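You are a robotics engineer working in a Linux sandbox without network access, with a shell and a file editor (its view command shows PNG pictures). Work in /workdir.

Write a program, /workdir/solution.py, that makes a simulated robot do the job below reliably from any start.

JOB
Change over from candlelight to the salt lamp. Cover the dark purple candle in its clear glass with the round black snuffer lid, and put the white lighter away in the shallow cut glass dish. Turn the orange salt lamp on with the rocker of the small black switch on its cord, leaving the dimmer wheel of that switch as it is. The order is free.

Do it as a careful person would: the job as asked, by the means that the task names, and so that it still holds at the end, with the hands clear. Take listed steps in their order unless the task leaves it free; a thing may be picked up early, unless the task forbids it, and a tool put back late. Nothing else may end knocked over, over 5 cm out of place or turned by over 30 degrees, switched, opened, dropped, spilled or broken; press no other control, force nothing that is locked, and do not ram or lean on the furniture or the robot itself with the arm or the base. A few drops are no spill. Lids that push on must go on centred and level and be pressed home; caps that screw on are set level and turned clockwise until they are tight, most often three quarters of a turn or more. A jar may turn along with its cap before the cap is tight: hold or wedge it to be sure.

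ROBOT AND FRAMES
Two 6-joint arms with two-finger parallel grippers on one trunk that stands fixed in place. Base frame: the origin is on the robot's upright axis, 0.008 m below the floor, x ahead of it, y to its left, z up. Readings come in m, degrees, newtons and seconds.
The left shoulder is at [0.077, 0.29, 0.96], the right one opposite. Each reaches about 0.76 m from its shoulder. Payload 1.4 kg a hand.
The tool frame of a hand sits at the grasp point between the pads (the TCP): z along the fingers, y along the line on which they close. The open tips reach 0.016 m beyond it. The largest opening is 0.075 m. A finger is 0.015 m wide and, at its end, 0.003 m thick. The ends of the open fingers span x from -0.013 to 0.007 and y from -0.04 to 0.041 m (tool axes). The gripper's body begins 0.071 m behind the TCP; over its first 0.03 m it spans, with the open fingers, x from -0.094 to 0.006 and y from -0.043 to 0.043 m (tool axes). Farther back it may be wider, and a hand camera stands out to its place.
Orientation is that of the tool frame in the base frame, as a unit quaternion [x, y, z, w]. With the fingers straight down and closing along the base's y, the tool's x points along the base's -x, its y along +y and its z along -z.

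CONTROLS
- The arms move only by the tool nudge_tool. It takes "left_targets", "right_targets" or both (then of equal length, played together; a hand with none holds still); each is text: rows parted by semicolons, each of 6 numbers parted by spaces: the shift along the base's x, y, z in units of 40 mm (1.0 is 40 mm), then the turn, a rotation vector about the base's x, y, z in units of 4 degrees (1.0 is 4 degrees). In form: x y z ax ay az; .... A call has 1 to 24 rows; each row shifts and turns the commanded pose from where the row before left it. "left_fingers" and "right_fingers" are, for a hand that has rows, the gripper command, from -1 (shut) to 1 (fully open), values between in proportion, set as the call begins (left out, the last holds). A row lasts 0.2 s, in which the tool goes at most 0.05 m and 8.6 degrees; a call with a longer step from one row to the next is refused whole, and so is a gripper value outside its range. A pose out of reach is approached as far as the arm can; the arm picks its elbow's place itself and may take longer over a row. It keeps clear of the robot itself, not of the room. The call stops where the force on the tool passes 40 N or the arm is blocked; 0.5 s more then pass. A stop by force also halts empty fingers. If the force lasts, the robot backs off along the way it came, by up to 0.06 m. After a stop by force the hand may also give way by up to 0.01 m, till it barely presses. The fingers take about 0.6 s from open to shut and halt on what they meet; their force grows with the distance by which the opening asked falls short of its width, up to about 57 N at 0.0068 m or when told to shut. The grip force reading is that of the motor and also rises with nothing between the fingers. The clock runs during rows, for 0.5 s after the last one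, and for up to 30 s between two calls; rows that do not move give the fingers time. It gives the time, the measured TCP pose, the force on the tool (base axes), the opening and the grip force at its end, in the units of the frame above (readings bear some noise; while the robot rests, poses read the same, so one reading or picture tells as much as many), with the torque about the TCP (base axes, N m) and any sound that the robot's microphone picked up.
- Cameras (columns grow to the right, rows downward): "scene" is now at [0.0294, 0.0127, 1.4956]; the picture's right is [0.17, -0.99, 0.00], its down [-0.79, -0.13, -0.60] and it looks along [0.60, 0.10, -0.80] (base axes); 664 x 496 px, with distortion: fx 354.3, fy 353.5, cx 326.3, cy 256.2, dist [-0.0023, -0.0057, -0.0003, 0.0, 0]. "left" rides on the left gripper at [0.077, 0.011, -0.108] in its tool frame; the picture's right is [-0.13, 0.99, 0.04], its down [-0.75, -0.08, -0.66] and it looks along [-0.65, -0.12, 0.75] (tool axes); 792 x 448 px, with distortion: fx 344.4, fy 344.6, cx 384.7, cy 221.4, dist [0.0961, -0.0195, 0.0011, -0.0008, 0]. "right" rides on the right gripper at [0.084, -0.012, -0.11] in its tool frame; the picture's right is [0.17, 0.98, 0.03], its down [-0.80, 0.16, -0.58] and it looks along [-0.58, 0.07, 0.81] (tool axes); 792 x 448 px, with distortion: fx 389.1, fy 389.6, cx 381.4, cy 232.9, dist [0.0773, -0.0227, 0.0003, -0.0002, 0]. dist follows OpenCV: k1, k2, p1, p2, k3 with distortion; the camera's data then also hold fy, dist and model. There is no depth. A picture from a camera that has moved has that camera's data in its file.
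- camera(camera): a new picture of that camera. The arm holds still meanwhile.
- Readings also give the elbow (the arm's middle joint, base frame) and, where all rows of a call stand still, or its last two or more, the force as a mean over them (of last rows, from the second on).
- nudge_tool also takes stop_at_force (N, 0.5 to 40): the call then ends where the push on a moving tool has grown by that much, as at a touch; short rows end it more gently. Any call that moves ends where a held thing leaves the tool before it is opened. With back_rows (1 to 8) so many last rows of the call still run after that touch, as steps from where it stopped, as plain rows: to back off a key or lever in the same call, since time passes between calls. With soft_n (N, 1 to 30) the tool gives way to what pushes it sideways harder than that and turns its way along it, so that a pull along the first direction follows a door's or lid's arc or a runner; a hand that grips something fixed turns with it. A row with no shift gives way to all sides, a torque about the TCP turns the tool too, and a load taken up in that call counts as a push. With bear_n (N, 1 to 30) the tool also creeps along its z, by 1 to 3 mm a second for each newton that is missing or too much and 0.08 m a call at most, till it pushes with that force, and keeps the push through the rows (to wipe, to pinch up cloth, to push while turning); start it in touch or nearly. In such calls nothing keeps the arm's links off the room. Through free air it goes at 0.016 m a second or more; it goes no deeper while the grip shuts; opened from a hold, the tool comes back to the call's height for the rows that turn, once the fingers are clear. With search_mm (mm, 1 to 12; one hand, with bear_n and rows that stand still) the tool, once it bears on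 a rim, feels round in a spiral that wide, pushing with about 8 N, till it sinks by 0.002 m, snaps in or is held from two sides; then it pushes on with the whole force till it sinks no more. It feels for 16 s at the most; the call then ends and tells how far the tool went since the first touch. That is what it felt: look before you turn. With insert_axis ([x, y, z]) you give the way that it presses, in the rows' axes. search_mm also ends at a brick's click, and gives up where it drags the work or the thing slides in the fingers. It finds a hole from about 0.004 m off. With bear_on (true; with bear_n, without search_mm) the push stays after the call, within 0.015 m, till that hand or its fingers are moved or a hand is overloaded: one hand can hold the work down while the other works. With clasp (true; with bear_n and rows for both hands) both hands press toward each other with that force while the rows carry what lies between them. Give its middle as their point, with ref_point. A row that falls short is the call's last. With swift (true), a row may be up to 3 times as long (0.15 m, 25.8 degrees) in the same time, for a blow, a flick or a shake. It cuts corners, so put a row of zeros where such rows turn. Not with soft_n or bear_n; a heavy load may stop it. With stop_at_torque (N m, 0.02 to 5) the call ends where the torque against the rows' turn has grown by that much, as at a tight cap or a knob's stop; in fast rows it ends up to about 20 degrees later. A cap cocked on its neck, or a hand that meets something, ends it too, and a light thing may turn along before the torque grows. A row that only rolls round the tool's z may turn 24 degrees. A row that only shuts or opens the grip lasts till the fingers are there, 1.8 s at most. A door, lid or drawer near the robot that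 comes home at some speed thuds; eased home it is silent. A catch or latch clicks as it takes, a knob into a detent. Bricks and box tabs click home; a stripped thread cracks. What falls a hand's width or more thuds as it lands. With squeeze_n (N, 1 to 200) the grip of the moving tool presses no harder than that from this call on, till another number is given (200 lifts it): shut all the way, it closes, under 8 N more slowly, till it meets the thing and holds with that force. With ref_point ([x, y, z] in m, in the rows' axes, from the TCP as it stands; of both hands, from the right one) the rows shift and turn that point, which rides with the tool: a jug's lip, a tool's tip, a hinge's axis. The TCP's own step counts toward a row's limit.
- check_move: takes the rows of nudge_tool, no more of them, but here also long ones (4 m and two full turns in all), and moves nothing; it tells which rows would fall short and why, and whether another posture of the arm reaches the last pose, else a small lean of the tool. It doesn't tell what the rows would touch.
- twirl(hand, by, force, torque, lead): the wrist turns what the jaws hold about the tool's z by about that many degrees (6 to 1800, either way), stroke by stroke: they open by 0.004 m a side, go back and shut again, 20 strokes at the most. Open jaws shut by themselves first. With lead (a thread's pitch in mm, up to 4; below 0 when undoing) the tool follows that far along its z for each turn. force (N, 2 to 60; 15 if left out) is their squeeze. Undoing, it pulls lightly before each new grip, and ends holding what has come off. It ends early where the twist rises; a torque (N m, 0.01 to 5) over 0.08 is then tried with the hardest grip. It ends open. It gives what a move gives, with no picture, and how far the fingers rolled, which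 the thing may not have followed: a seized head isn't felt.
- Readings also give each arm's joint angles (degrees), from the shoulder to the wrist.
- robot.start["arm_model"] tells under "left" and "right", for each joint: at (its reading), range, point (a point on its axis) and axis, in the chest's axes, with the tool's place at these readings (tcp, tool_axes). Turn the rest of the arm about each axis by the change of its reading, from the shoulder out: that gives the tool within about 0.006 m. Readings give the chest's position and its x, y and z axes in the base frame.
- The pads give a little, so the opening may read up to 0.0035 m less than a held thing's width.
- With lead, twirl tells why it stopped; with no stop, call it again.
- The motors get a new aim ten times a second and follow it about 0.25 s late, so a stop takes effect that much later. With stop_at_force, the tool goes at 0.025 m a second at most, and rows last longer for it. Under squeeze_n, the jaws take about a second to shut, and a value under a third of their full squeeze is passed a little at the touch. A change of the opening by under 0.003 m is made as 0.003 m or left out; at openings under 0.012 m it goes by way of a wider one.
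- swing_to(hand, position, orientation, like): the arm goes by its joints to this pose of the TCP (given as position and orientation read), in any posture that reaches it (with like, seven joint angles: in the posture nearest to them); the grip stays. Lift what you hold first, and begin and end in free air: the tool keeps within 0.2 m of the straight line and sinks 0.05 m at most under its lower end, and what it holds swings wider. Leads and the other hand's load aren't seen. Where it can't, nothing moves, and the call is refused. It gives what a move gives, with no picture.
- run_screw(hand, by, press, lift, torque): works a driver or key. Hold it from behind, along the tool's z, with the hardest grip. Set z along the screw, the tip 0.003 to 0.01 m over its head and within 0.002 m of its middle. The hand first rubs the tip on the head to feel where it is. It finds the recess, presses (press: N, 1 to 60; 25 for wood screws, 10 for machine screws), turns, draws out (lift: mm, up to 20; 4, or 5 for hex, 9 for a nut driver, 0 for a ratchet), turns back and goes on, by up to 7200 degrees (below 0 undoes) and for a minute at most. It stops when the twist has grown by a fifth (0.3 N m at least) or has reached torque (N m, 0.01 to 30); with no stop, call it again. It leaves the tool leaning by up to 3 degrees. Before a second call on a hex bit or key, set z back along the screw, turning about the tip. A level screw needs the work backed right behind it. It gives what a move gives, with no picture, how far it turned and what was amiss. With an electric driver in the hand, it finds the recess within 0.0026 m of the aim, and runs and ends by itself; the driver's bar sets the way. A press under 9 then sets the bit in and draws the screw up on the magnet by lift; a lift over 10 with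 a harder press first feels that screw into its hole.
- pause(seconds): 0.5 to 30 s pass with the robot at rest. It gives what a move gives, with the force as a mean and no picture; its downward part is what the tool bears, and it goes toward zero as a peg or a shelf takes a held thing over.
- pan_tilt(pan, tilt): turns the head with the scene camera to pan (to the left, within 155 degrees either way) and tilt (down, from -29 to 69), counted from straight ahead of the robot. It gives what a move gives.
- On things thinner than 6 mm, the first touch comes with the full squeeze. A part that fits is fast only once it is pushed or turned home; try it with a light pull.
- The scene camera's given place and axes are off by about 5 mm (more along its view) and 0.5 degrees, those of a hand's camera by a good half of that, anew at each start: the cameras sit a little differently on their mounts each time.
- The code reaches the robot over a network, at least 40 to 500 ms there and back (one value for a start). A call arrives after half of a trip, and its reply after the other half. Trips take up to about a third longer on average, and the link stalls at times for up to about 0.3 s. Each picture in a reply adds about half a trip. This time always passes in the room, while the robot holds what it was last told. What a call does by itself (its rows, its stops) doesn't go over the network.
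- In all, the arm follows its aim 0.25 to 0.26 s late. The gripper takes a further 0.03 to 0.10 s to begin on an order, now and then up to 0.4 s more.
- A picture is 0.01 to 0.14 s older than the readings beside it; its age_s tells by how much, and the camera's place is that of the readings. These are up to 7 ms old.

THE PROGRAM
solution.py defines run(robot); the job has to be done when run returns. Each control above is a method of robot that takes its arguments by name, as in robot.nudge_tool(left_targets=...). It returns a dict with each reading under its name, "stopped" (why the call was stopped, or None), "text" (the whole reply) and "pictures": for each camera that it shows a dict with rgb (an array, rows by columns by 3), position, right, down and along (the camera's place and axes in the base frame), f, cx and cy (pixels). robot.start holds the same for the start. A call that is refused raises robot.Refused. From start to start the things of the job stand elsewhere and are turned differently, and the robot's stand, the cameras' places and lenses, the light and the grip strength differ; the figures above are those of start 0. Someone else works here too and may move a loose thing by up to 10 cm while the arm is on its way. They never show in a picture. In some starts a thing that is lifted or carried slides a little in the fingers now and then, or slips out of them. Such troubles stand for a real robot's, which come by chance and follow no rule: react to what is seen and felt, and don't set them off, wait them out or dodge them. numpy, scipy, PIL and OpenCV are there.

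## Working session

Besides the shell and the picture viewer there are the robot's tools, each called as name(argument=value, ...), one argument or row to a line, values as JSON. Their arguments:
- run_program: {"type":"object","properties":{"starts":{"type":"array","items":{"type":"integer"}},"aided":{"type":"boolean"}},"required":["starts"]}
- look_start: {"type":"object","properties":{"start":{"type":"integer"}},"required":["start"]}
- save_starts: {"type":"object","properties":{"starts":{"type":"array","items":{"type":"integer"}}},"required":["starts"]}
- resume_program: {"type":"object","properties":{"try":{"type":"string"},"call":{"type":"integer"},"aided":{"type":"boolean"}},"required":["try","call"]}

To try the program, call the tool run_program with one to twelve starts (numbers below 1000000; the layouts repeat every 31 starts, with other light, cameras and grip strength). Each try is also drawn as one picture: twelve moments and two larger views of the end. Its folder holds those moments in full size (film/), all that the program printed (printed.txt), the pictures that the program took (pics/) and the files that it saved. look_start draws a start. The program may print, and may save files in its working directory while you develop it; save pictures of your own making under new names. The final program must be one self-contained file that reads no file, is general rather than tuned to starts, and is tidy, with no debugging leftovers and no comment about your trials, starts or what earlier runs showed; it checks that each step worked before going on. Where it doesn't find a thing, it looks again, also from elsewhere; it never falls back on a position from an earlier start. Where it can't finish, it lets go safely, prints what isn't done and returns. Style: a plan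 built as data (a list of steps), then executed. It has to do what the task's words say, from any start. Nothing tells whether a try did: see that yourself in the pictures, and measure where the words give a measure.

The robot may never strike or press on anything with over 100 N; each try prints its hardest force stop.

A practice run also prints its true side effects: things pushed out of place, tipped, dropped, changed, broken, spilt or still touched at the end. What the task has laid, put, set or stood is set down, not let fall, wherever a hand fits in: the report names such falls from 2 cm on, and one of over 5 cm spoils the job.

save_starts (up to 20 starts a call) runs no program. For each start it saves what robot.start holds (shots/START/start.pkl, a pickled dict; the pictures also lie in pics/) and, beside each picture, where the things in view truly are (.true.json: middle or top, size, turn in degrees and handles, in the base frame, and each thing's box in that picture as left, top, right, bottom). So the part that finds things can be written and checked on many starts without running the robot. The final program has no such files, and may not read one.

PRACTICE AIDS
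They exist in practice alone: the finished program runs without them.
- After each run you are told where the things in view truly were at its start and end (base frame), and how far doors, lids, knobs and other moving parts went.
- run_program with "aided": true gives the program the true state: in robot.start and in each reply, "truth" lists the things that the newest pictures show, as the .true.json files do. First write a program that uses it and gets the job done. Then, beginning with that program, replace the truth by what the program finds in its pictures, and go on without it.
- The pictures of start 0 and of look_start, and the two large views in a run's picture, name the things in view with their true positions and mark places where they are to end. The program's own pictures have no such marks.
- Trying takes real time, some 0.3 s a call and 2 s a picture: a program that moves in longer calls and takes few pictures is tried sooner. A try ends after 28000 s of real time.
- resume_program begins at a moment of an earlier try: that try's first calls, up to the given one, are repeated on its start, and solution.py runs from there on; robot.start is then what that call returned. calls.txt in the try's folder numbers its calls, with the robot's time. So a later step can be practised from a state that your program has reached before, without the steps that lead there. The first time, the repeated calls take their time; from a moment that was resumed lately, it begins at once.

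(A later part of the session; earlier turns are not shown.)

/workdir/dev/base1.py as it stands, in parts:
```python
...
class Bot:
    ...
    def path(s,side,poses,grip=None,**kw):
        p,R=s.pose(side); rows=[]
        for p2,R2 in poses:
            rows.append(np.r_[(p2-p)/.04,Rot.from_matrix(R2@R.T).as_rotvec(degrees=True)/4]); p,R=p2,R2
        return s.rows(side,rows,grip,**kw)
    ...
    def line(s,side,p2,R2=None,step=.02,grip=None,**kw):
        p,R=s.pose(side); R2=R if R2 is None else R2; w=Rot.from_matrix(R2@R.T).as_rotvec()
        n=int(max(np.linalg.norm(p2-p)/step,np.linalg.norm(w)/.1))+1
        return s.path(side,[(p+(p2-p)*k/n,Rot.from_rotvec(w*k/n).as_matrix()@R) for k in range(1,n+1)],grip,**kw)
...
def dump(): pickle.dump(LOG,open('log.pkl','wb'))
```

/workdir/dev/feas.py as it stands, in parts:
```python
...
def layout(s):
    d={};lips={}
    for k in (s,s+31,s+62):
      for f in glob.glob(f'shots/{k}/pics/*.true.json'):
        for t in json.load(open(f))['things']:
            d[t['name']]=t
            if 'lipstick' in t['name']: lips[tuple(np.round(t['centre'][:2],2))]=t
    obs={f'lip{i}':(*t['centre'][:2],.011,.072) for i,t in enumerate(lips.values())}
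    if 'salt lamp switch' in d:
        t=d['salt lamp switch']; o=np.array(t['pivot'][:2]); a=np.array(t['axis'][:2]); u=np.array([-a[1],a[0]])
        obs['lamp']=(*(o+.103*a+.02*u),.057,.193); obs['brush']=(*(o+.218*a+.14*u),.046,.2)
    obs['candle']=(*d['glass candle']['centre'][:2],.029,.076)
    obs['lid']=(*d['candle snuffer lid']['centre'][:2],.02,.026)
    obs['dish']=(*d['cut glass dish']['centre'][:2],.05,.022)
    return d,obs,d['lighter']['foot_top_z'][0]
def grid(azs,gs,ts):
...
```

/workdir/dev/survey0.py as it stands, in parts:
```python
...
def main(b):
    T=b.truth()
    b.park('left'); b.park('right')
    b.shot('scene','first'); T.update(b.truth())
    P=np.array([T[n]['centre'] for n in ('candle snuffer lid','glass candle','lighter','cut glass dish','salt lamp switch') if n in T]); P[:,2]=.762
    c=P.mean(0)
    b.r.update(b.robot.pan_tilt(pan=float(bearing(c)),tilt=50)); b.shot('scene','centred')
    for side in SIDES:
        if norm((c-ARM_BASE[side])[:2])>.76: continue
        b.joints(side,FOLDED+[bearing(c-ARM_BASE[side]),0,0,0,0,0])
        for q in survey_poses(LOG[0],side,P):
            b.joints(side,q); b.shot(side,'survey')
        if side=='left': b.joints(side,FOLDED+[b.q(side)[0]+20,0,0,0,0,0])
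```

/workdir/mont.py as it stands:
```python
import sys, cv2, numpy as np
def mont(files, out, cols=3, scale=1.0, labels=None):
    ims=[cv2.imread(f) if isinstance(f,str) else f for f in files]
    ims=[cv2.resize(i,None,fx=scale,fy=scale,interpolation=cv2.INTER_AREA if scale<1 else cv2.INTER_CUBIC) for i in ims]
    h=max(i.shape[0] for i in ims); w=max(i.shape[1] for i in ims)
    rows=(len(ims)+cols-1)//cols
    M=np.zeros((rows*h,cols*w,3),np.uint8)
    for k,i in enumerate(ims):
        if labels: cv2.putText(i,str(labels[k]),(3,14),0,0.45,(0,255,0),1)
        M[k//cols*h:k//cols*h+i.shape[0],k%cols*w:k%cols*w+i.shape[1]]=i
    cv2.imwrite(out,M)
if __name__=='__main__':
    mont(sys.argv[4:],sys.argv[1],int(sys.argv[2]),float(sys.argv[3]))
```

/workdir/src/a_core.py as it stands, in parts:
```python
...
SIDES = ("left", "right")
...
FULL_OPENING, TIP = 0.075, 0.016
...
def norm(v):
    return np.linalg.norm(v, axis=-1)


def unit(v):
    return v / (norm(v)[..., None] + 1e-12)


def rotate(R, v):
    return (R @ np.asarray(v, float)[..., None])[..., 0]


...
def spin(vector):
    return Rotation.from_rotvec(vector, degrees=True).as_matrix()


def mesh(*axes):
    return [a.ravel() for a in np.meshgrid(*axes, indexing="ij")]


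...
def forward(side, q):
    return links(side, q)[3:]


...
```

View /workdir/v/a.png

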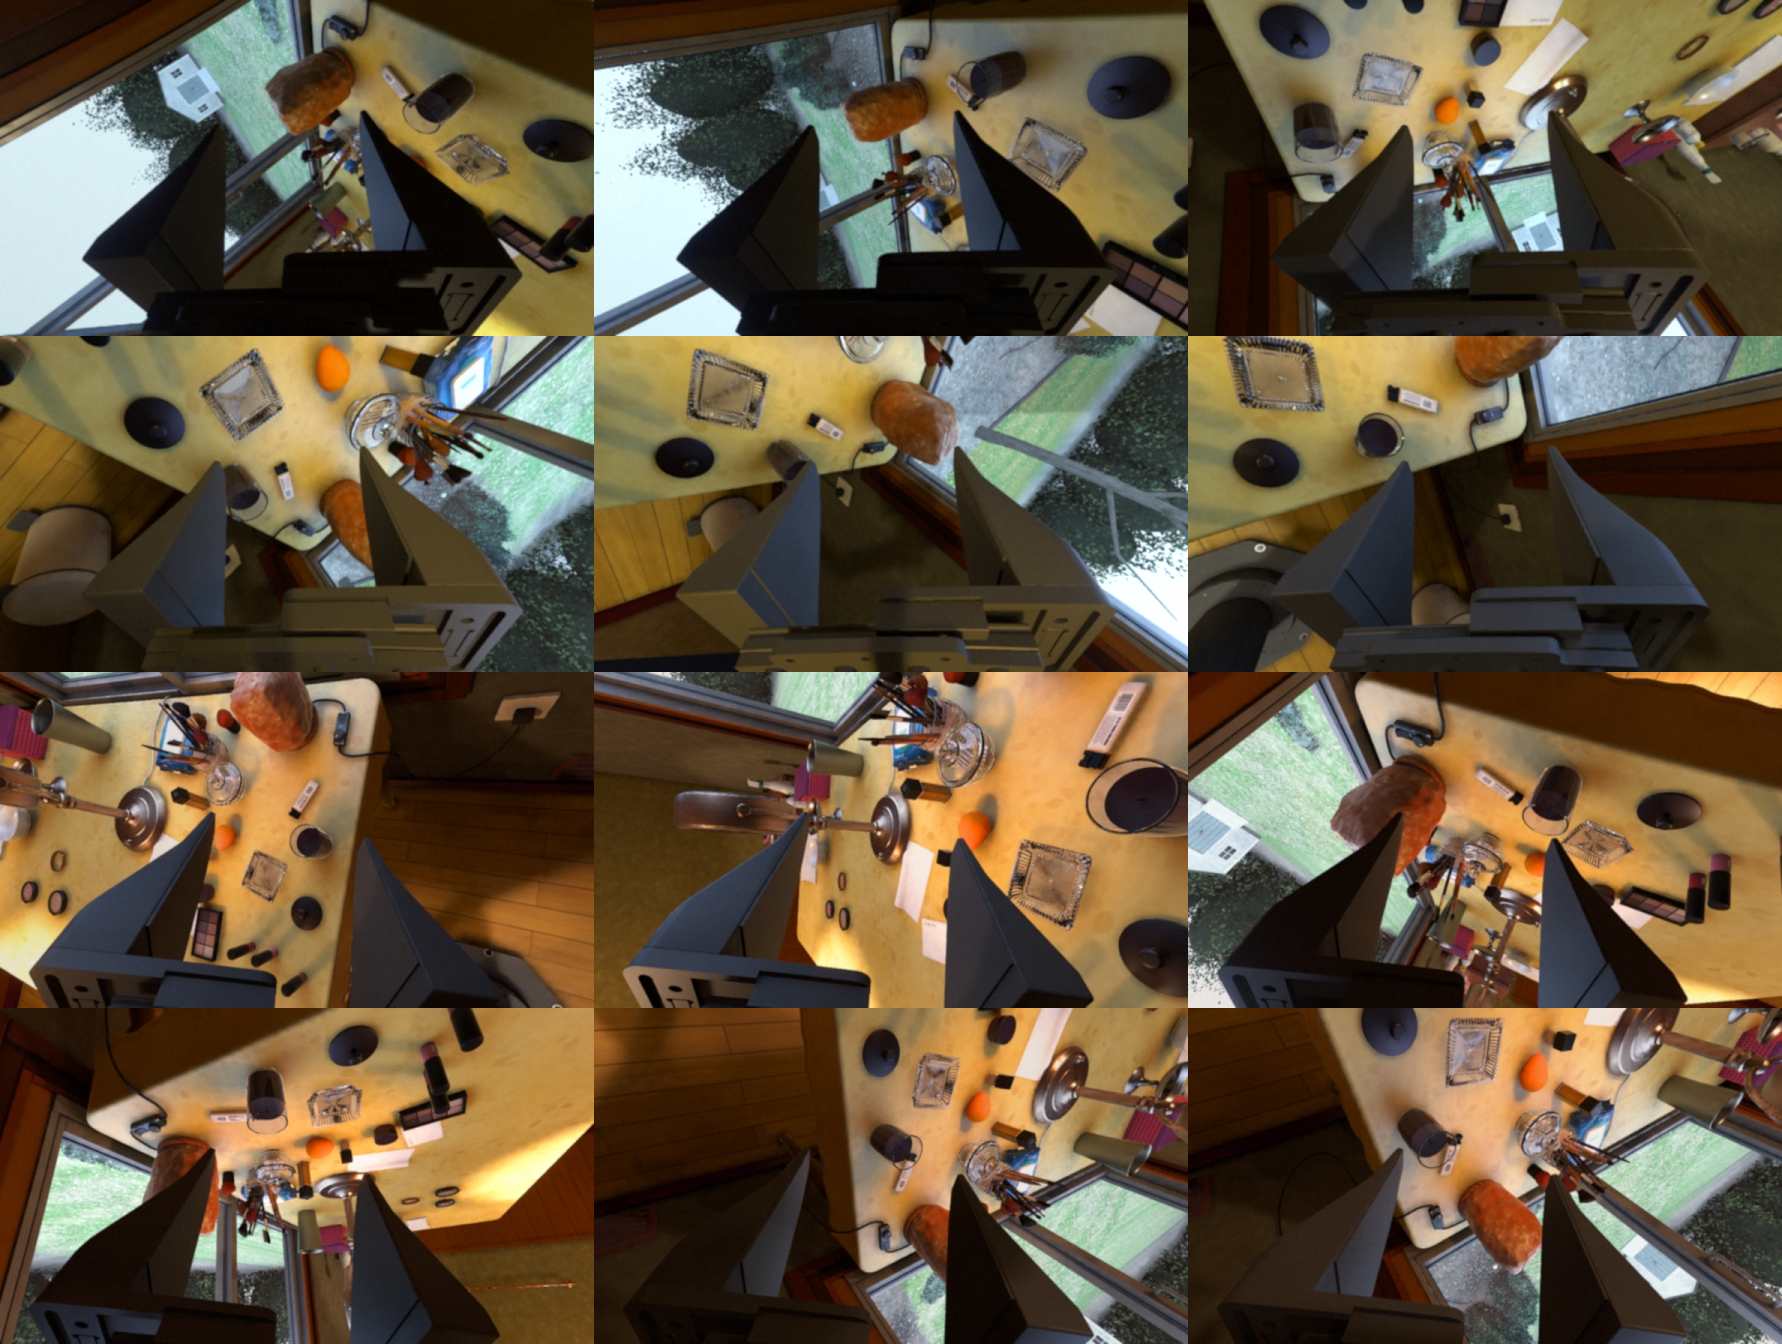

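```bash
cd /workdir
cat > dev/fingerfit.py <<'E'
import pickle,os,sys
exec(open('src/a_core.py').read())
np.set_printoptions(precision=4,suppress=True,linewidth=160)
def pix(p,c):
    x,y=c[...,0]/c[...,2],c[...,1]/c[...,2]
    r=x*x+y*y; k1,k2,p1,p2,_=p['dist']; g=1+k1*r+k2*r*r
    return np.stack([p['f']*(x*g+2*p1*x*y+p2*(r+2*x*x))+p['cx'],p['fy']*(y*g+p1*(r+2*y*y)+2*p2*x*y)+p['cy']],-1)
D=[]
for s in sorted(map(int,os.listdir('shots'))):
    st=pickle.load(open(f'shots/{s}/start.pkl','rb'))
    for side in SIDES:
        pic=st['pictures'][side]; R0=Rotation.from_quat(st[side+'_orientation']).as_matrix()
        mp=R0.T@(pic['position']-st[side+'_position']); mR=R0.T@np.array([pic['right'],pic['down'],pic['along']]).T
        g=np.log(pic['rgb'].max(2).astype(np.float32)+30)
        D.append(dict(s=s,side=side,pic=pic,mp=mp,mR=mR,g=cv2.GaussianBlur(g,(0,0),1.2)))
# rectify onto the plane x=0.004 of the tool
ys,zs=np.meshgrid(np.arange(-.07,.07,.00025),np.arange(.03,-.08,-.00025))
X=np.stack([0*ys+.004,ys,zs],-1); ims=[]
for d in D:
    u=pix(d['pic'],(X-d['mp'])@d['mR']).astype(np.float32)
    d['rect']=cv2.remap(d['pic']['rgb'][...,::-1].copy(),u[...,0],u[...,1],cv2.INTER_LINEAR)
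    d['bright']=min(np.percentile(d['rect'][20:150,60:100].max(2),30),np.percentile(d['rect'][20:150,460:500].max(2),30))
D.sort(key=lambda d:-d['bright'])
if __name__=='__main__':
    print([int(d['bright']) for d in D])
    for d in D[:6]:
        im=(255*(d['rect']/255.)**.6).astype(np.uint8)
        for y in np.arange(-.06,.07,.02): cv2.line(im,(int((y+.07)/.00025),0),(int((y+.07)/.00025),500),(0,160,0),1)
        for z in np.arange(-.06,.03,.02): cv2.line(im,(0,int((.03-z)/.00025)),(600,int((.03-z)/.00025)),(0,160,0),1)
        ims.append(im)
    sys.path.insert(0,'.'); from mont import mont; mont(ims,'v/a.png',3,labels=[(d['s'],d['side']) for d in D])
E
python3 dev/fingerfit.py
```

```text
[156, 147, 145, 135, 134, 134, 128, 111, 106, 104, 103, 97, 80, 75, 70, 65, 63, 63, 59, 53, 53, 52, 52, 49, 49, 49, 49, 49, 48, 47, 46, 46, 46, 45, 45, 43, 43, 43, 42, 41, 40, 40, 40, 39, 37, 36, 34, 32, 32, 31, 31, 31, 30, 30, 30, 30, 29, 28, 27, 26, 26, 26, 25, 25, 23, 20, 20, 19, 18, 17, 9, 9]
```

View /workdir/v/a.png

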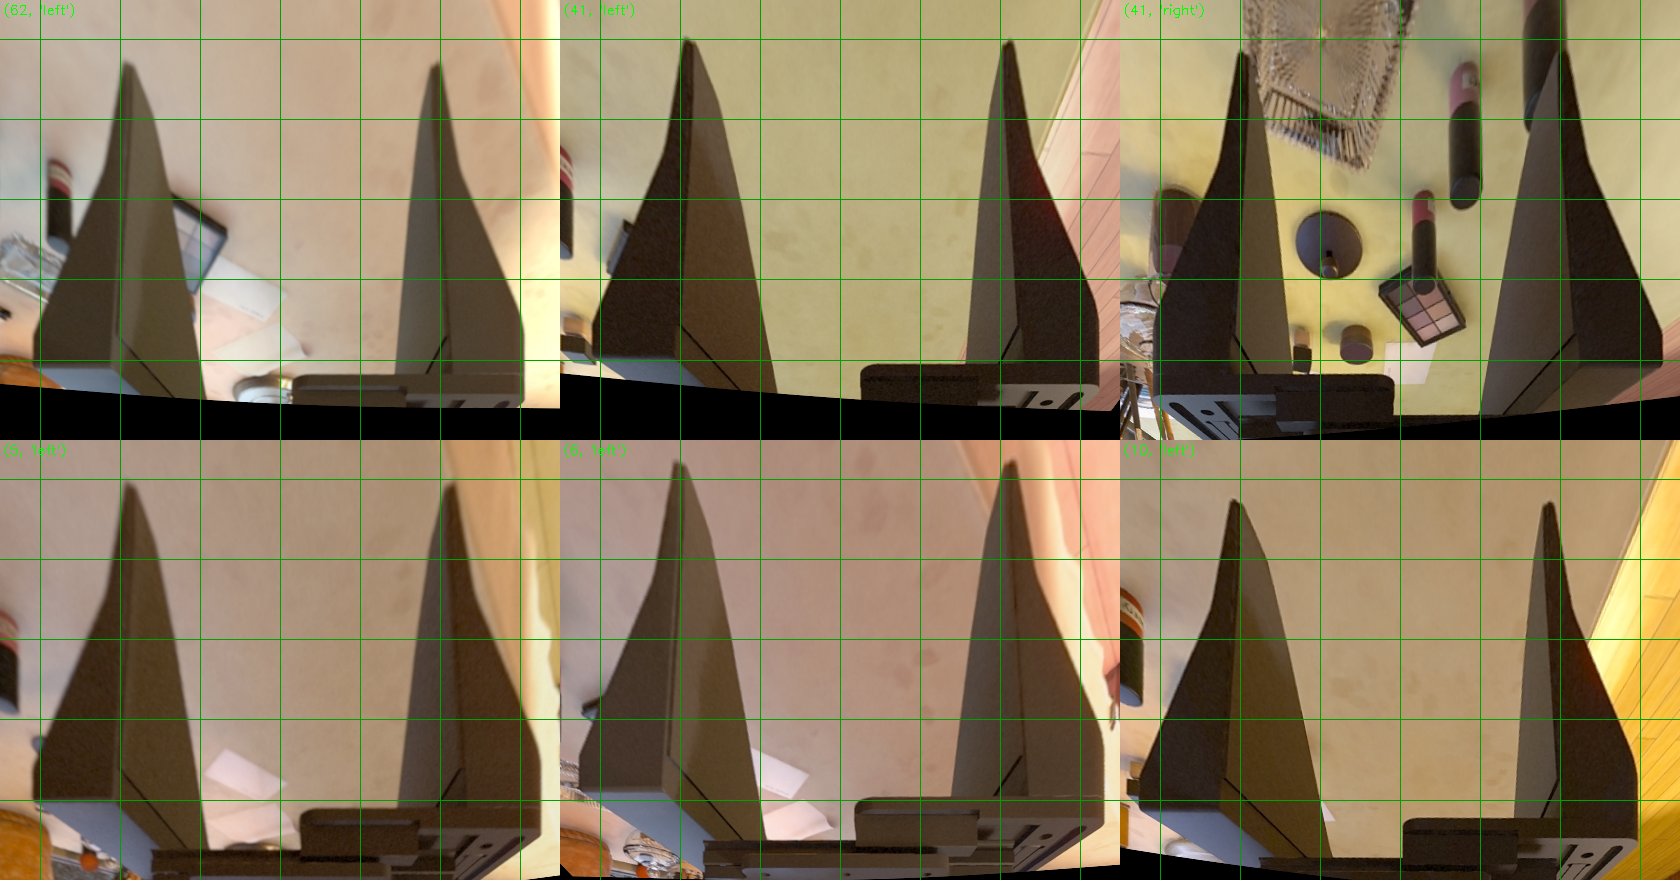

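```bash
cd /workdir; cat > dev/fingerfit2.py <<'E'
import sys; sys.path.insert(0,'dev')
from fingerfit import *
w=.0375
def outline(m):
    return np.array([[m[0],w,-.04],[m[1],w,m[2]],[m[3],w,.016],[m[4],w,.016],[m[4],w+m[5],.016],[.004,w+m[6],m[7]],[.004,w+m[8],-.045]])
N=[10,4,1,4,8,10]
def score(d,t,m):
    V=outline(m); s=0
    for sg in(1,-1):
        W=V*[1,sg,1]
        A=np.concatenate([W[i]+(W[i+1]-W[i])*((np.arange(n)+.5)/n)[:,None] for i,n in enumerate(N)]); T=np.repeat(unit(np.diff(W,axis=0)),N,0)
        a=pix(d['pic'],(A-d['mp']-t[:,None])@d['mR']); tt=unit(pix(d['pic'],(A+T*1e-3-d['mp'])@d['mR'])-pix(d['pic'],(A-d['mp'])@d['mR']))
        n=np.stack([tt[...,1],-tt[...,0]],-1)*sg*1.5
        f=lambda u:ndimage.map_coordinates(d['g'],[u[...,1],u[...,0]],order=1,mode='nearest')
        c=f(a+n)-f(a-n); s=s+np.tanh(c/.4).mean(-1)
    return s
for d in D: d['g']=cv2.GaussianBlur(np.sqrt(d['pic']['rgb'].max(2).astype(np.float32)/255)*2.5,(0,0),1.2)
m=np.array([-.028,-.007,.013,-.001,.002,.003,.007,-.009,.023])
G=lambda r,n:np.stack(mesh(*[np.linspace(-r,r,n)]*3),-1)
for it in range(5):
    for d in D:
        t=d.get('t',np.zeros(3))
        for r,n in ([(.009,13)] if it<2 else [])+[(.002,7),(.0006,5)]:
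            g=(t if r<.005 else 0)+G(r,n)@d['mR'].T; s=score(d,g,m); t=g[s.argmax()]
        d['t']=t; d['sc']=s.max()
    E=sorted(D,key=lambda d:-d['sc'])[:56]; T=np.array([d['t'] for d in E]); mu=T.mean(0)
    for d in D: d['t']=d['t']-mu
    f=minimize(lambda x:-sum(score(d,d['t'][None],x/1000)[0] for d in E[:30]),m*1000,method='Powell',options=dict(xtol=.02,ftol=1e-3,maxiter=2),bounds=[(v*1000-3,v*1000+3) for v in m]); m=f.x/1000
    print(it,mu,np.array([d['t']@d['mR'] for d in E]).std(0),m,f.fun)
print(np.round([d['sc'] for d in D],2))
ims=[]
for d in E[0:56:7]:
    im=(255*(d['pic']['rgb'][...,::-1]/255.)**.6).astype(np.uint8).copy()
    for sg in(1,-1): cv2.polylines(im,[(pix(d['pic'],(outline(m)*[1,sg,1]-d['mp']-d['t'])@d['mR'])*16).astype(np.int32)],False,(0,255,0),1,cv2.LINE_AA,4)
    ims.append(im[120:380,180:620].copy())
sys.path.insert(0,'.'); from mont import mont; mont(ims,'v/a.png',4)
E
time python3 dev/fingerfit2.py
```

```text
0 [-0.0014 -0.0007 -0.0003] [0.0022 0.0026 0.005 ] [-0.031  -0.0086  0.0122  0.0006  0.0047  0.0038  0.0084 -0.0088  0.0235] -35.71094
1 [ 0.0001 -0.0005 -0.0014] [0.0021 0.0018 0.0038] [-0.034  -0.0112  0.0112  0.0016  0.0053  0.0033  0.0088 -0.0084  0.024 ] -40.018127
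2 [ 0.0004 -0.0007 -0.0009] [0.002  0.0018 0.0037] [-0.037  -0.0131  0.01    0.0034  0.0054  0.0032  0.0086 -0.0084  0.0239] -38.688354
3 [ 0.     -0.0006 -0.0002] [0.002  0.0018 0.0035] [-0.04   -0.0127  0.0097  0.0024  0.0055  0.0032  0.0087 -0.0082  0.0239] -41.5711
4 [ 0.0002 -0.0006 -0.0002] [0.002  0.0017 0.0035] [-0.043  -0.0124  0.0092  0.0012  0.0055  0.0032  0.0086 -0.0082  0.0239] -42.379124
[1.71 1.74 1.57 1.77 1.71 1.72 1.62 1.68 1.66 1.45 1.65 1.39 1.57 1.53 1.66 1.03 1.72 1.61 1.04 1.03 0.98 0.98 0.46 1.01 0.85 1.   1.13 0.89 1.06 1.13 0.98
 1.44 0.88 1.44 1.65 1.19 1.06 1.5  1.71 0.95 1.49 0.78 0.97 1.49 0.91 1.02 0.75 0.84 0.96 1.07 1.62 0.91 1.73 1.1  1.45 0.73 0.93 1.3  1.43 1.03 1.42 0.38
 0.9  0.71 1.09 0.35 0.26 1.33 0.8  1.18 0.95 0.81]
real	0m11.761s
user	0m11.234s
sys	0m0.654s
```

View /workdir/v/a.png

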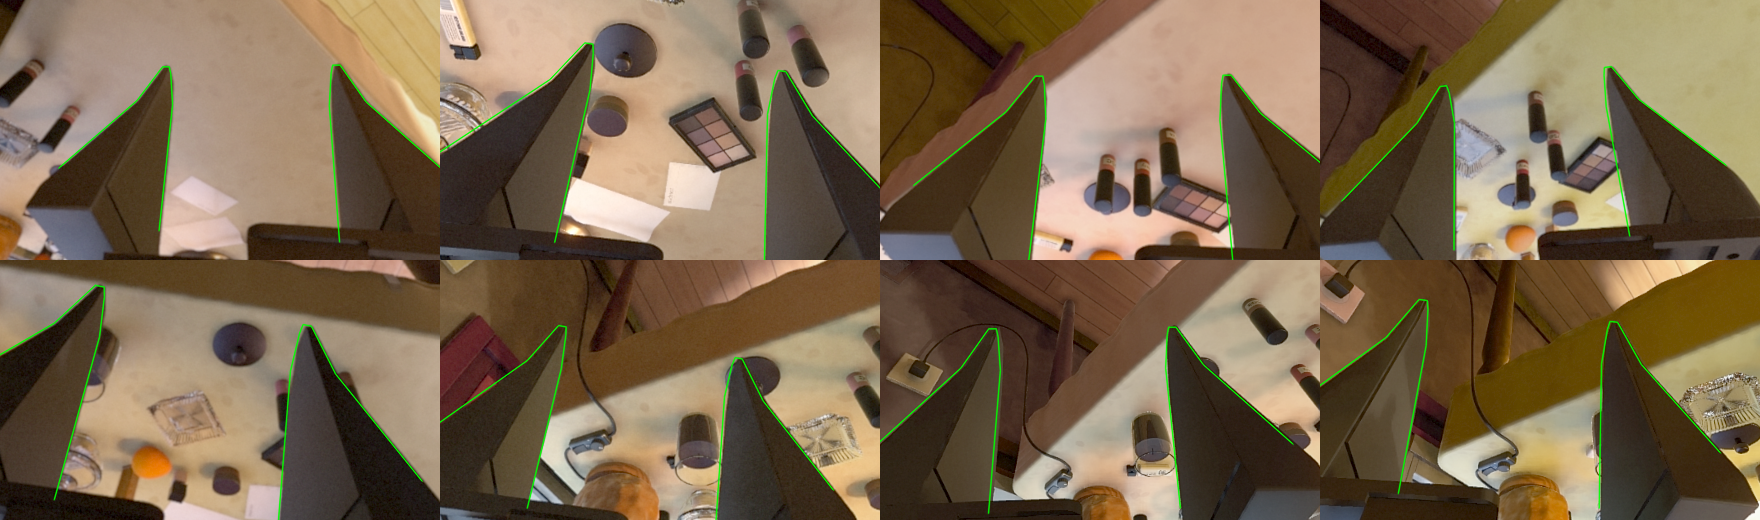

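```bash
cd /workdir; cat > src/b_views.py <<'E'
# ---------------------------------------------------------------------------
# Pictures, and the calibration of arms and cameras from them.
# ---------------------------------------------------------------------------

# Outline of a finger as its hand's camera sees it (tool axes, y from the pad).
FINGER_EDGE = np.array([[-0.043, 0, -0.04], [-0.0124, 0, 0.0092], [0.0012, 0, 0.016],
                        [0.0055, 0, 0.016], [0.0055, 0.0032, 0.016],
                        [0.004, 0.0086, -0.0082], [0.004, 0.0239, -0.045]])
FINGER_ROOT = np.array([[0.005, 0.028, -0.052], [0.005, 0.028, -0.095], [-0.06, 0, -0.07]])
CARRIAGE = np.array([[0.006, y, z] for y, z in
                     [(-0.065, -0.06), (0.065, -0.06), (0.065, -0.1), (-0.065, -0.1)]])

# A camera's corrections: joint offsets, shift of the arm, shift and turn of the mount.
OFFSETS, SHIFT, MOUNT_SHIFT, MOUNT_TURN = slice(0, 6), slice(6, 9), slice(9, 12), slice(12, 15)
HAND_SPREAD = np.r_[1, 1.5, 1.5, 3, 3, 3, [0.012] * 3, 0.002, 0.002, 0.004, [0.3] * 3]
SCENE_SPREAD = np.r_[[0] * 9, 0.003, 0.003, 0.006, [0.5] * 3]
PLAY_SPREAD = np.array([0.15, 0.05, 0.05, 0.1, 0.1, 0.1])


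def blur(image, sigma):
    return cv2.GaussianBlur(image.astype(np.float32), (0, 0), sigma)


def disc(radius):
    size = 2 * int(round(radius)) + 1
    return cv2.getStructuringElement(cv2.MORPH_ELLIPSE, (size, size))


def sample(image, pixels):
    """Bilinear values of an image at any array of pixel places; zero outside."""
    flat = pixels.reshape(-1, 2).astype(np.float32)
    table = np.resize(flat, (len(flat) // 512 + 1, 512, 2))
    values = cv2.remap(image, table, None, cv2.INTER_LINEAR)
    return values.reshape((-1,) + image.shape[2:])[:len(flat)].reshape(
        pixels.shape[:-1] + image.shape[2:])


class Lens:
    def __init__(self, picture):
        self.focal = np.array([picture["f"], picture.get("fy", picture["f"])])
        self.middle = np.array([picture["cx"], picture["cy"]])
        self.dist = picture.get("dist", np.zeros(5))
        self.shape = picture["rgb"].shape[:2]

    def pixels(self, local):
        depth = np.maximum(local[..., 2], 1e-3)
        x, y = local[..., 0] / depth, local[..., 1] / depth
        k1, k2, p1, p2, _ = self.dist
        r2 = np.minimum(x * x + y * y, 2.5)
        xy = np.clip(x * y, -1, 1)
        gain = 1 + r2 * (k1 + k2 * r2)
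        u = x * gain + 2 * p1 * xy + p2 * (r2 + 2 * np.minimum(x * x, 2.5))
        v = y * gain + 2 * p2 * xy + p1 * (r2 + 2 * np.minimum(y * y, 2.5))
        return np.clip(np.stack([u, v], -1) * self.focal + self.middle, -5000, 5000)


class HandCamera(Lens):
    def __init__(self, start, side):
        picture = start["pictures"][side]
        super().__init__(picture)
        tool = Rotation.from_quat(start[side + "_orientation"]).as_matrix()
        self.place = (np.array(picture["position"]) - start[side + "_position"]) @ tool
        self.axes = tool.T @ np.array([picture[k] for k in ("right", "down", "along")]).T

    def unmasked(self, opening, load=None):
        """The part of the picture that neither the gripper nor its load hides."""
        finger = np.r_[FINGER_EDGE, FINGER_ROOT] + [0, opening / 2, 0]
        outlines = [self.pixels((part - self.place) @ self.axes).astype(np.int32)
                    for part in (finger, finger * [1, -1, 1], CARRIAGE)]
        if load is not None:
            outlines.append(cv2.convexHull(
                self.pixels((load - self.place) @ self.axes).astype(np.int32)))
        mask = np.ones(self.shape, np.uint8)
        for outline in outlines:
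            cv2.fillPoly(mask, [outline], 0)
        return cv2.erode(mask, disc(6)).astype(np.float32)

    def align(self, views):
        """Corrects the camera's place by where the open fingers show; returns the shift."""
        mean = blur(np.mean([v.rgb.max(2) / v.rgb.mean() for v in views], 0), 1.2)
        points, normals = [], []
        for sign in (1, -1):
            edge = (FINGER_EDGE + [0, FULL_OPENING / 2, 0]) * [1, sign, 1]
            edge = (edge - self.place) @ self.axes
            for a, b, count in zip(edge, edge[1:], (10, 4, 1, 4, 8, 10)):
                along = unit(self.pixels(b) - self.pixels(a))
                points += [a + (b - a) * (k + 0.5) / count for k in range(count)]
                normals += [sign * 1.5 * np.array([along[1], -along[0]])] * count
        shift = np.zeros(3)
        for span, count in ((0.013, 27), (0.0015, 13)):
            shifts = shift + np.stack(mesh(*[np.linspace(-span, span, count)] * 3), -1)
            at = self.pixels(np.array(points) - shifts[:, None])
            shift = shifts[(sample(mean, at + normals) - sample(mean, at - normals)).sum(1).argmax()]
        self.place = self.place + self.axes @ shift
        return shift


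class View(Lens):
    """One picture with the best estimate of where it was taken from."""

    def __init__(self, camera, picture, joints=None):
        super().__init__(picture)
        self.camera, self.joints, self.rgb = camera, joints, np.asarray(picture["rgb"])
        self.given = (np.array(picture["position"]),
                      np.array([picture[k] for k in ("right", "down", "along")]).T)
        self.position, self.axes = self.given
        self.play = np.zeros(6)
        self.free = np.ones(self.shape, np.float32)
        self.light = blur(self.rgb @ np.float32([0.4, 0.45, 0.15]), 0.6)

    def pose(self, fix, play):
        position, axes = self.given
        position, axes = position + axes @ fix[MOUNT_SHIFT], axes @ spin(fix[MOUNT_TURN])
        if self.joints is None:
            return position, axes
        p, R = forward(self.camera, np.array([self.joints, self.joints + fix[OFFSETS] + play]))
        change = R[1] @ R[0].T
        return p[1] + fix[SHIFT] + change @ (position - p[0]), change @ axes

    def project(self, points):
        return self.pixels((points - self.position) @ self.axes)

    def sees(self, points):
        return sample(self.free, self.project(points)) > 0.99


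class Grid:
    """A square raster lying level; rows run along y and columns along x."""

    def __init__(self, centre, half, cell):
        self.cell, self.size = cell, 2 * int(half / cell) + 1
        self.corner = np.array(centre[:2]) - cell * (self.size // 2)
        steps = np.arange(self.size) * cell
        self.xy = (np.stack(np.meshgrid(steps, steps), -1) + self.corner).astype(np.float32)

    def at(self, z):
        return np.dstack([self.xy, np.full(self.xy.shape[:2], z, np.float32)])

    def index(self, points):
        return (points[..., :2] - self.corner) / self.cell

    def point(self, index, z):
        xy = self.corner + np.asarray(index) * self.cell
        return np.concatenate([xy, np.full(xy.shape[:-1] + (1,), z)], -1)


def texture_from_above(view, grid, z, scale):
    """The picture laid onto the table, reduced to its local contrast, and where it counts."""
    points = grid.at(z)
    at = view.project(points)
    valid = (sample(view.free, at) > 0.99) & (unit(points - view.position)[..., 2] < -0.45)
    light = np.log(sample(view.light, at) + 10) * valid
    fine = blur(light, 1) / (blur(valid, 1) + 1e-6)
    coarse = blur(light, scale) / (blur(valid, scale) + 1e-6)
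    return np.tanh((fine - coarse) / 0.15) * valid, valid


def peak_offset(before, top, after):
    return 0.5 * (before - after) / min(before - 2 * top + after, -1e-6)


def match_views(views, pairs, grid, z, patch, search):
    """Places on the table that two views share: (view, view, ray in the first, in the second)."""
    size, flats, usable, corners = 2 * patch + 1, {}, {}, {}
    for i in {i for pair in pairs for i in pair}:
        flat, valid = texture_from_above(views[i], grid, z, patch / 2.5)
        usable[i] = cv2.boxFilter(valid.astype(np.float32), -1, (size, size),
                                  borderType=cv2.BORDER_CONSTANT) > 0.9
        found = cv2.goodFeaturesToTrack(flat, 400, 0.003, patch, blockSize=patch,
                                        mask=usable[i].astype(np.uint8))
        corners[i] = [] if found is None else found[:, 0].astype(int)
        flats[i] = np.pad(flat, patch + search)
    matches = []
    for i, j in pairs:
        for x, y in corners[i]:
            if not usable[j][y, x]:
                continue
            template = flats[i][y + search:y + search + size, x + search:x + search + size]
            window = flats[j][y:y + 2 * search + size, x:x + 2 * search + size]
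            fit = cv2.matchTemplate(window, template, cv2.TM_CCOEFF_NORMED)
            _, best, _, (u, v) = cv2.minMaxLoc(fit)
            if best > 0.65 and 0 < u < 2 * search and 0 < v < 2 * search:
                there = (x + u - search + peak_offset(*fit[v, u - 1:u + 2]),
                         y + v - search + peak_offset(*fit[v - 1:v + 2, u]))
                matches.append((i, j, *[(grid.point(at, z) - w.position) @ w.axes
                                        for w, at in ((views[i], (x, y)), (views[j], there))]))
    return matches


class Calibration:
    """Finds the table's height and the errors of arms and cameras that make the pictures agree."""

    def __init__(self, table):
        self.table = table
        self.fix = {camera: np.zeros(15) for camera in SIDES + ("scene",)}
        self.tips, self.views, self.matches = {}, [], []

    def place(self, view):
        view.position, view.axes = view.pose(self.fix[view.camera], view.play)

    def pin_fingers(self, side, camera, views):
        """Notes where the point between the fingertips lies in the camera's axes."""
        given = ([0, 0, TIP] - camera.place) @ camera.axes
        self.fix[side][MOUNT_SHIFT] = shift = camera.align(views)
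        self.tips[side] = given, given - shift

    def add(self, views, centre, half, stages):
        """Takes in new views; a stage is (cell, patch, search, tolerance)."""
        first, kept = len(self.views), self.matches
        self.views += views
        for view in views:
            self.place(view)
        pairs = [(j, i) for j in range(first, len(self.views)) for i in range(j)]
        for cell, patch, search, tolerance in stages:
            grid = Grid(centre, half, cell)
            self.matches = kept + match_views(self.views, pairs, grid, self.table, patch, search)
            if len(self.matches) > len(kept):
                self.adjust(tolerance)

    def adjust(self, tolerance):
        """Robust Gauss-Newton steps; the unknowns are counted in their expected spreads."""
        views, cameras = self.views, list(self.fix)
        one, two, ray_one, ray_two = map(np.array, zip(*self.matches))
        spread = np.r_[HAND_SPREAD, HAND_SPREAD, SCENE_SPREAD, 0.05, np.tile(PLAY_SPREAD, len(views))]
        now = np.concatenate([self.fix[c] for c in cameras] + [[0]] + [v.play for v in views])
        x = np.divide(now, spread, out=np.zeros(len(now)), where=spread > 0)
        owned = [np.r_[15 * cameras.index(v.camera) + np.arange(15), 46 + 6 * k + np.arange(6)]
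                 for k, v in enumerate(views)]
        rough = np.array([v.camera == "scene" for v in views])
        noise = tolerance + 0.001 * (rough[one] | rough[two])

        def pose(k, x):
            values = (x * spread)[owned[k]]
            return views[k].pose(values[:15], values[15:])

        def landing(index, rays, poses, rates, table):
            """Where rays meet the table, their slopes, and the place's derivatives."""
            position = np.array([p for p, _ in poses])[index]
            d = rotate(np.array([axes for _, axes in poses])[index], rays)
            slope, drop = d[:, :2] / d[:, 2:], table - position[:, 2:]
            onto = np.concatenate([np.broadcast_to(np.eye(2), (len(d), 2, 2)), -slope[..., None]], 2)
            lever = np.cross((d * drop / d[:, 2:])[:, None], onto)
            local = np.concatenate([onto, lever], 2) @ rates[index]
            jacobian = np.zeros((len(d), 2, len(x)), np.float32)
            np.put_along_axis(jacobian, np.array(owned)[index][:, None], local, 2)
            jacobian[:, :, 45] = slope * spread[45]
            return position[:, :2] + slope * drop, slope, jacobian

        def priors(x):
            rows = [x]
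            for side, (given, seen) in self.tips.items():
                fix = (x * spread)[15 * cameras.index(side):][:15]
                miss = (given - fix[MOUNT_SHIFT]) @ spin(fix[MOUNT_TURN]) - seen
                rows.append(miss / [0.0001, 0.0001, 0.0003])
            return np.concatenate(rows)

        nudges = np.eye(len(x)) * 1e-3
        prior_rates = np.array([priors(x + n) - priors(x) for n in nudges]).T / 1e-3
        rates = np.zeros((len(views), 6, 21))
        for k in range(len(views)):
            position, axes = pose(k, x)
            for column, n in enumerate(nudges[owned[k]]):
                moved, turned = pose(k, x + n)
                change = turned @ np.linalg.inv(axes)
                rates[k, :, column] = np.r_[moved - position, change[[2, 0, 1], [1, 2, 0]]] / 1e-3
        for width in (6, 4, 3, 2, 1.5, 1, 1, 1):
            poses, table = [pose(k, x) for k in range(len(views))], self.table + x[45] * spread[45]
            a, b = (landing(i, rays, poses, rates, table) for i, rays in ((one, ray_one), (two, ray_two)))
            along = unit(a[1] - b[1])
            frame = np.stack([along, along[:, ::-1] * [1, -1]], 1) / noise[:, None, None]
            miss, jacobian = rotate(frame, a[0] - b[0]), frame.astype(np.float32) @ (a[2] - b[2])
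            # A match off the table's plane misses along the parallax, but still tells across it.
            weight = 0.1 / (1 + (np.c_[norm(miss), miss[:, 1]] / width) ** 2) ** 2
            jacobian = jacobian.reshape(-1, len(x))
            weighted = jacobian.T * weight.ravel()
            x = x - np.linalg.solve(weighted @ jacobian + prior_rates.T @ prior_rates,
                                    weighted @ miss.ravel() + prior_rates.T @ priors(x))
        values = x * spread
        self.table += values[45]
        self.fix = {c: values[15 * k:15 * k + 15] for k, c in enumerate(cameras)}
        agreed = norm(miss) < 1.5
        self.support = np.bincount(np.r_[one[agreed], two[agreed]], minlength=len(views))
        for view, columns in zip(views, owned):
            view.play = values[columns[15:]]
            self.place(view)


SURVEY_STAGES = [(0.003, 14, 28, 0.008), (0.003, 12, 14, 0.004), (0.002, 10, 10, 0.002),
                 (0.001, 12, 6, 0.0008)]


E
cat > dev/lib.py <<'E'
import glob,pickle,sys,time,os
sys.path.insert(0,'/workdir')
from mont import mont
for f in sorted(glob.glob('/workdir/src/*.py')): exec(compile(open(f).read(),f,'exec'))
np.set_printoptions(precision=4,suppress=True,linewidth=170)
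def readq(r,side):
    j=r[side+'_joint angles']; sg=1 if side=='right' else -1
    return np.array([sg*j[0],j[1],j[3],j[4],sg*(90-j[5]),sg*j[6]])
def load_survey(run):
    L=pickle.load(open(run+'/log.pkl','rb')); T={}
    for r in L: T.update({t['name']:t for t in r['truth']})
    cams={s:HandCamera(L[0],s) for s in SIDES}
    V=[View(r['cam'],r['pictures'][r['cam']],readq(r,r['cam']) if r['cam']!='scene' else None) for r in L if r['tag'] in('centred','survey')]
    cal=Calibration(.761)
    for s in SIDES:
        vs=[v for v in V if v.camera==s]
        if vs: cal.pin_fingers(s,cams[s],vs)
        for v in vs: v.free=cams[s].unmasked(.075)
    c=np.mean([T[n]['centre'] for n in ('candle snuffer lid','glass candle','lighter','cut glass dish')],0)
    return L,T,V,cal,c
def ortho(v,g,z):
    at=v.project(g.at(z)); return sample(v.rgb,at)[...,::-1].astype(np.float32),sample(v.free,at)>.99
def median_ortho(V,g,z):
    O=[ortho(v,g,z) for v in V]
    A=np.array([np.where(m[...,None],o,np.nan) for o,m in O])
    import warnings; warnings.simplefilter('ignore')
    return np.nan_to_num(np.nanmean(A,0)).astype(np.uint8)
E
cat > dev/t3.py <<'E'
exec(open('dev/lib.py').read())
ims=[]
for run in sys.argv[1:]:
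    t=time.time(); L,T,V,cal,c=load_survey(run); t1=time.time()
    cal.add(V,c,.3,SURVEY_STAGES)
    print(run,'t %.1f %.1f'%(t1-t,time.time()-t1),'table %.4f'%cal.table,T['glass candle']['foot_top_z'][0],len(cal.matches),cal.support)
    for k,f in cal.fix.items():
        if abs(f).max()>0: print('   ',k,f[:6].round(1),(f[6:12]*1000).round(1),f[12:].round(2))
    print('    play',np.array([v.play for v in V[1:]]).std(0).round(2))
    g=Grid(c,.28,.001); im=median_ortho(V[1:],g,cal.table+.002)
    for n in ('candle snuffer lid','glass candle','lighter','cut glass dish','salt lamp switch'): cv2.drawMarker(im,tuple(map(int,g.index(np.array(T[n]['centre'])))),(0,255,0),0,8)
    ims.append(im); pickle.dump((T,V,cal,c),open(run+'/cal.pkl','wb'))
mont(ims,'v/a.png',2,1.2)
E
python3 dev/t3.py runs/007_start{0,1,5,7}
```

```text
runs/007_start0 t 0.4 5.6 table 0.7609 0.768 6483 [745 262 342 223 297 238 258 266 133 278 309 255 344]
    left [ 0.8  0.5  0.5  0.2 -0.3 -2.1] [-2.9 -3.4 -0.8  3.6 -1.3  3.5] [-0.11 -0.12 -0.21]
    right [ 0.5  0.8  0.3 -3.9 -0.  -1.3] [-14.4  -4.2   2.6   0.1   2.4   2.4] [-0.02  0.07  0.09]
    scene [0. 0. 0. 0. 0. 0.] [ 0.   0.   0.  -0.4 -0.8  3.1] [-0.1  -0.02  0.24]
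    play [0.06 0.01 0.01 0.04 0.03 0.04]
runs/007_start1 t 0.2 1.9 table 0.7511 0.754 1875 [323 114 217 237 229 173 163]
    right [ 0.4  0.3  0.3  1.4 -0.9 -2.1] [ 7.  -1.5  0.  -1.3  2.3  3. ] [-0.3   0.02  0.05]
    scene [0. 0. 0. 0. 0. 0.] [ 0.   0.   0.   0.2  0.3 -1. ] [-0.18  0.49 -0.18]
    play [0.08 0.01 0.01 0.03 0.05 0.01]
runs/007_start5 t 0.3 5.6 table 0.7434 0.755 5533 [618 198 276 301 179 165 185 167  98 163 247 186 229]
    left [ 0.6  0.6  0.5  0.3 -1.7  2. ] [-0.   2.1 -2.6 -2.3 -0.2  0.2] [-0.15 -0.07  0.1 ]
    right [ 0.2  1.6  0.  -2.5  0.7  0.6] [-10.1  -5.5   4.5  -0.5  -1.2  -2.3] [-0.16  0.08  0.05]
    scene [0. 0. 0. 0. 0. 0.] [ 0.   0.   0.  -0.1 -0.4  2. ] [-0.55  0.14 -0.09]
    play [0.09 0.01 0.01 0.03 0.06 0.05]
runs/007_start7 t 0.2 1.6 table 0.7669 0.77 1547 [297 101 143 171  79 142 115]
    left [ 0.3 -0.4  0.1 -2.9  1.2  0.7] [-8.5 -4.1 -0.9 -2.2 -1.3  3.7] [ 0.28 -0.02  0.06]
    scene [0. 0. 0. 0. 0. 0.] [ 0.   0.   0.   0.2 -0.5  1.2] [ 0.13 -0.14  0.29]
    play [0.1  0.01 0.01 0.04 0.06 0.01]
```

View /workdir/v/a.png

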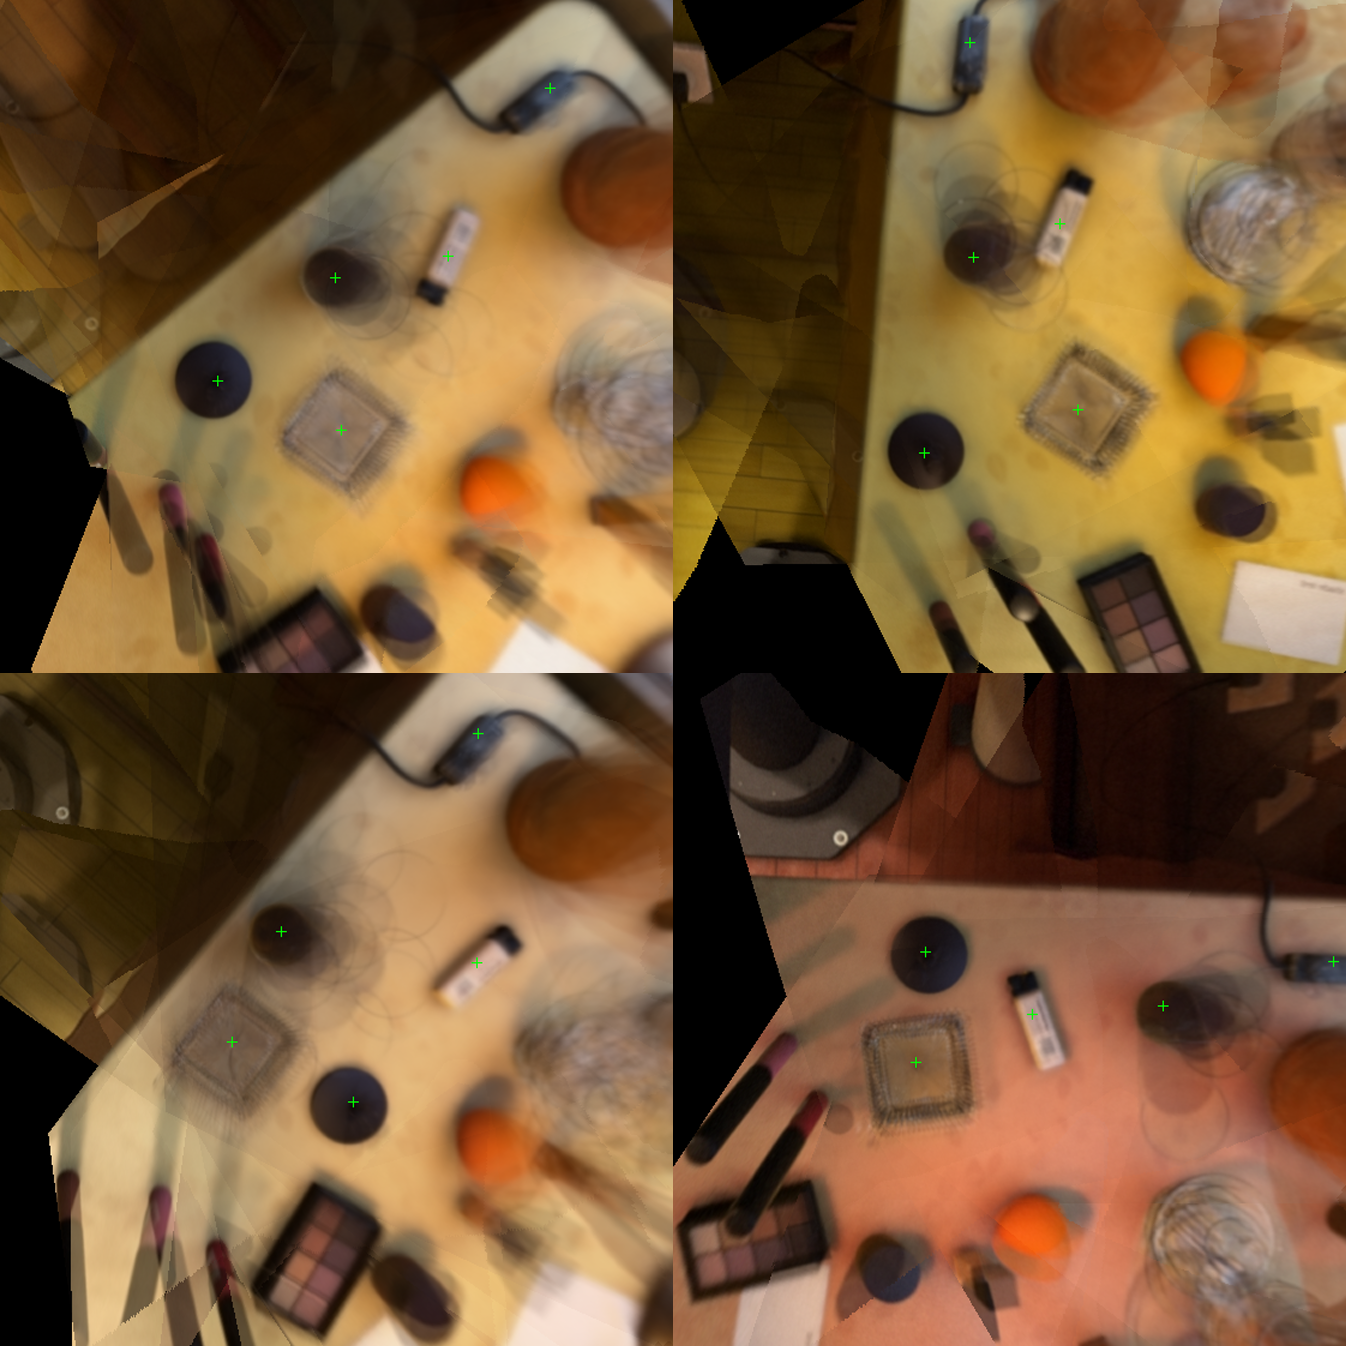

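```bash
cd /workdir
cat > dev/t4.py <<'E'
exec(open('dev/lib.py').read())
ims=[];lab=[]
T,V,cal,c=pickle.load(open('runs/007_start1/cal.pkl','rb'))
for n,hs in (('cord switch',(.014,.019)),('glass candle',(.008,.045,.056,.076)),('candle snuffer lid',(.003,.026)),('lighter',(.011,)),('cut glass dish',(.005,.022)),('salt lamp',(.02,))):
    for h in hs:
        g=Grid(T[n]['centre'],.06 if n!='salt lamp' else .12,.0003 if n!='salt lamp' else .0006)
        vs=sorted([v for v in V[1:] if v.sees(np.array(T[n]['centre']))],key=lambda v:norm(v.position-T[n]['centre']))[:4]
        ims.append((255*(median_ortho(vs,g,cal.table+h)/255)**.7).astype(np.uint8)); lab.append(f'{n} {h}')
mont(ims,'v/a.png',4,1,lab)
print({k:(t.get('size'),t['centre'],t.get('yaw'),t.get('foot_top_z')) for k,t in T.items() if any(w in k for w in('brush','glass','found','lamp','mirror','polish','jar','cup'))})
E
python3 dev/t4.py
```

```text
{'glass candle': ([0.058, 0.058, 0.076], [0.467, -0.47, 0.792], 115.0, [0.754, 0.83]), 'cut glass dish': ([0.082, 0.082, 0.022], [0.554, -0.343, 0.765], 34.0, [0.754, 0.776]), 'salt lamp switch': (None, [0.464, -0.649, 0.768], None, None), 'salt lamp': ([0.156, 0.114, 0.193], [0.563, -0.64, 0.851], 95.0, [0.754, 0.947]), 'glass lid': ([0.092, 0.092, 0.044], [0.668, -0.487, 0.824], 178.0, [0.802, 0.846]), 'salt lamp lead': (None, [0.5, -0.683, 0.759], None, None), 'black brow brush': ([0.015, 0.007, 0.204], [0.7, -0.532, 0.857], -143.0, [0.76, 0.954]), 'red blush brush': ([0.024, 0.017, 0.165], [0.713, -0.547, 0.831], -171.0, [0.756, 0.906]), 'small shader brush': ([0.007, 0.006, 0.166], [0.709, -0.555, 0.833], -153.0, [0.76, 0.906]), 'angled contour brush': ([0.026, 0.015, 0.16], [0.725, -0.572, 0.84], -171.0, [0.759, 0.922]), 'nail polish cap': ([0.024, 0.024, 0.02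], [0.69, -0.329, 0.791], 173.0, [0.781, 0.801]), 'foundation cap': ([0.026, 0.026, 0.027], [0.707, -0.405, 0.831], -143.0, [0.818, 0.845])}
```

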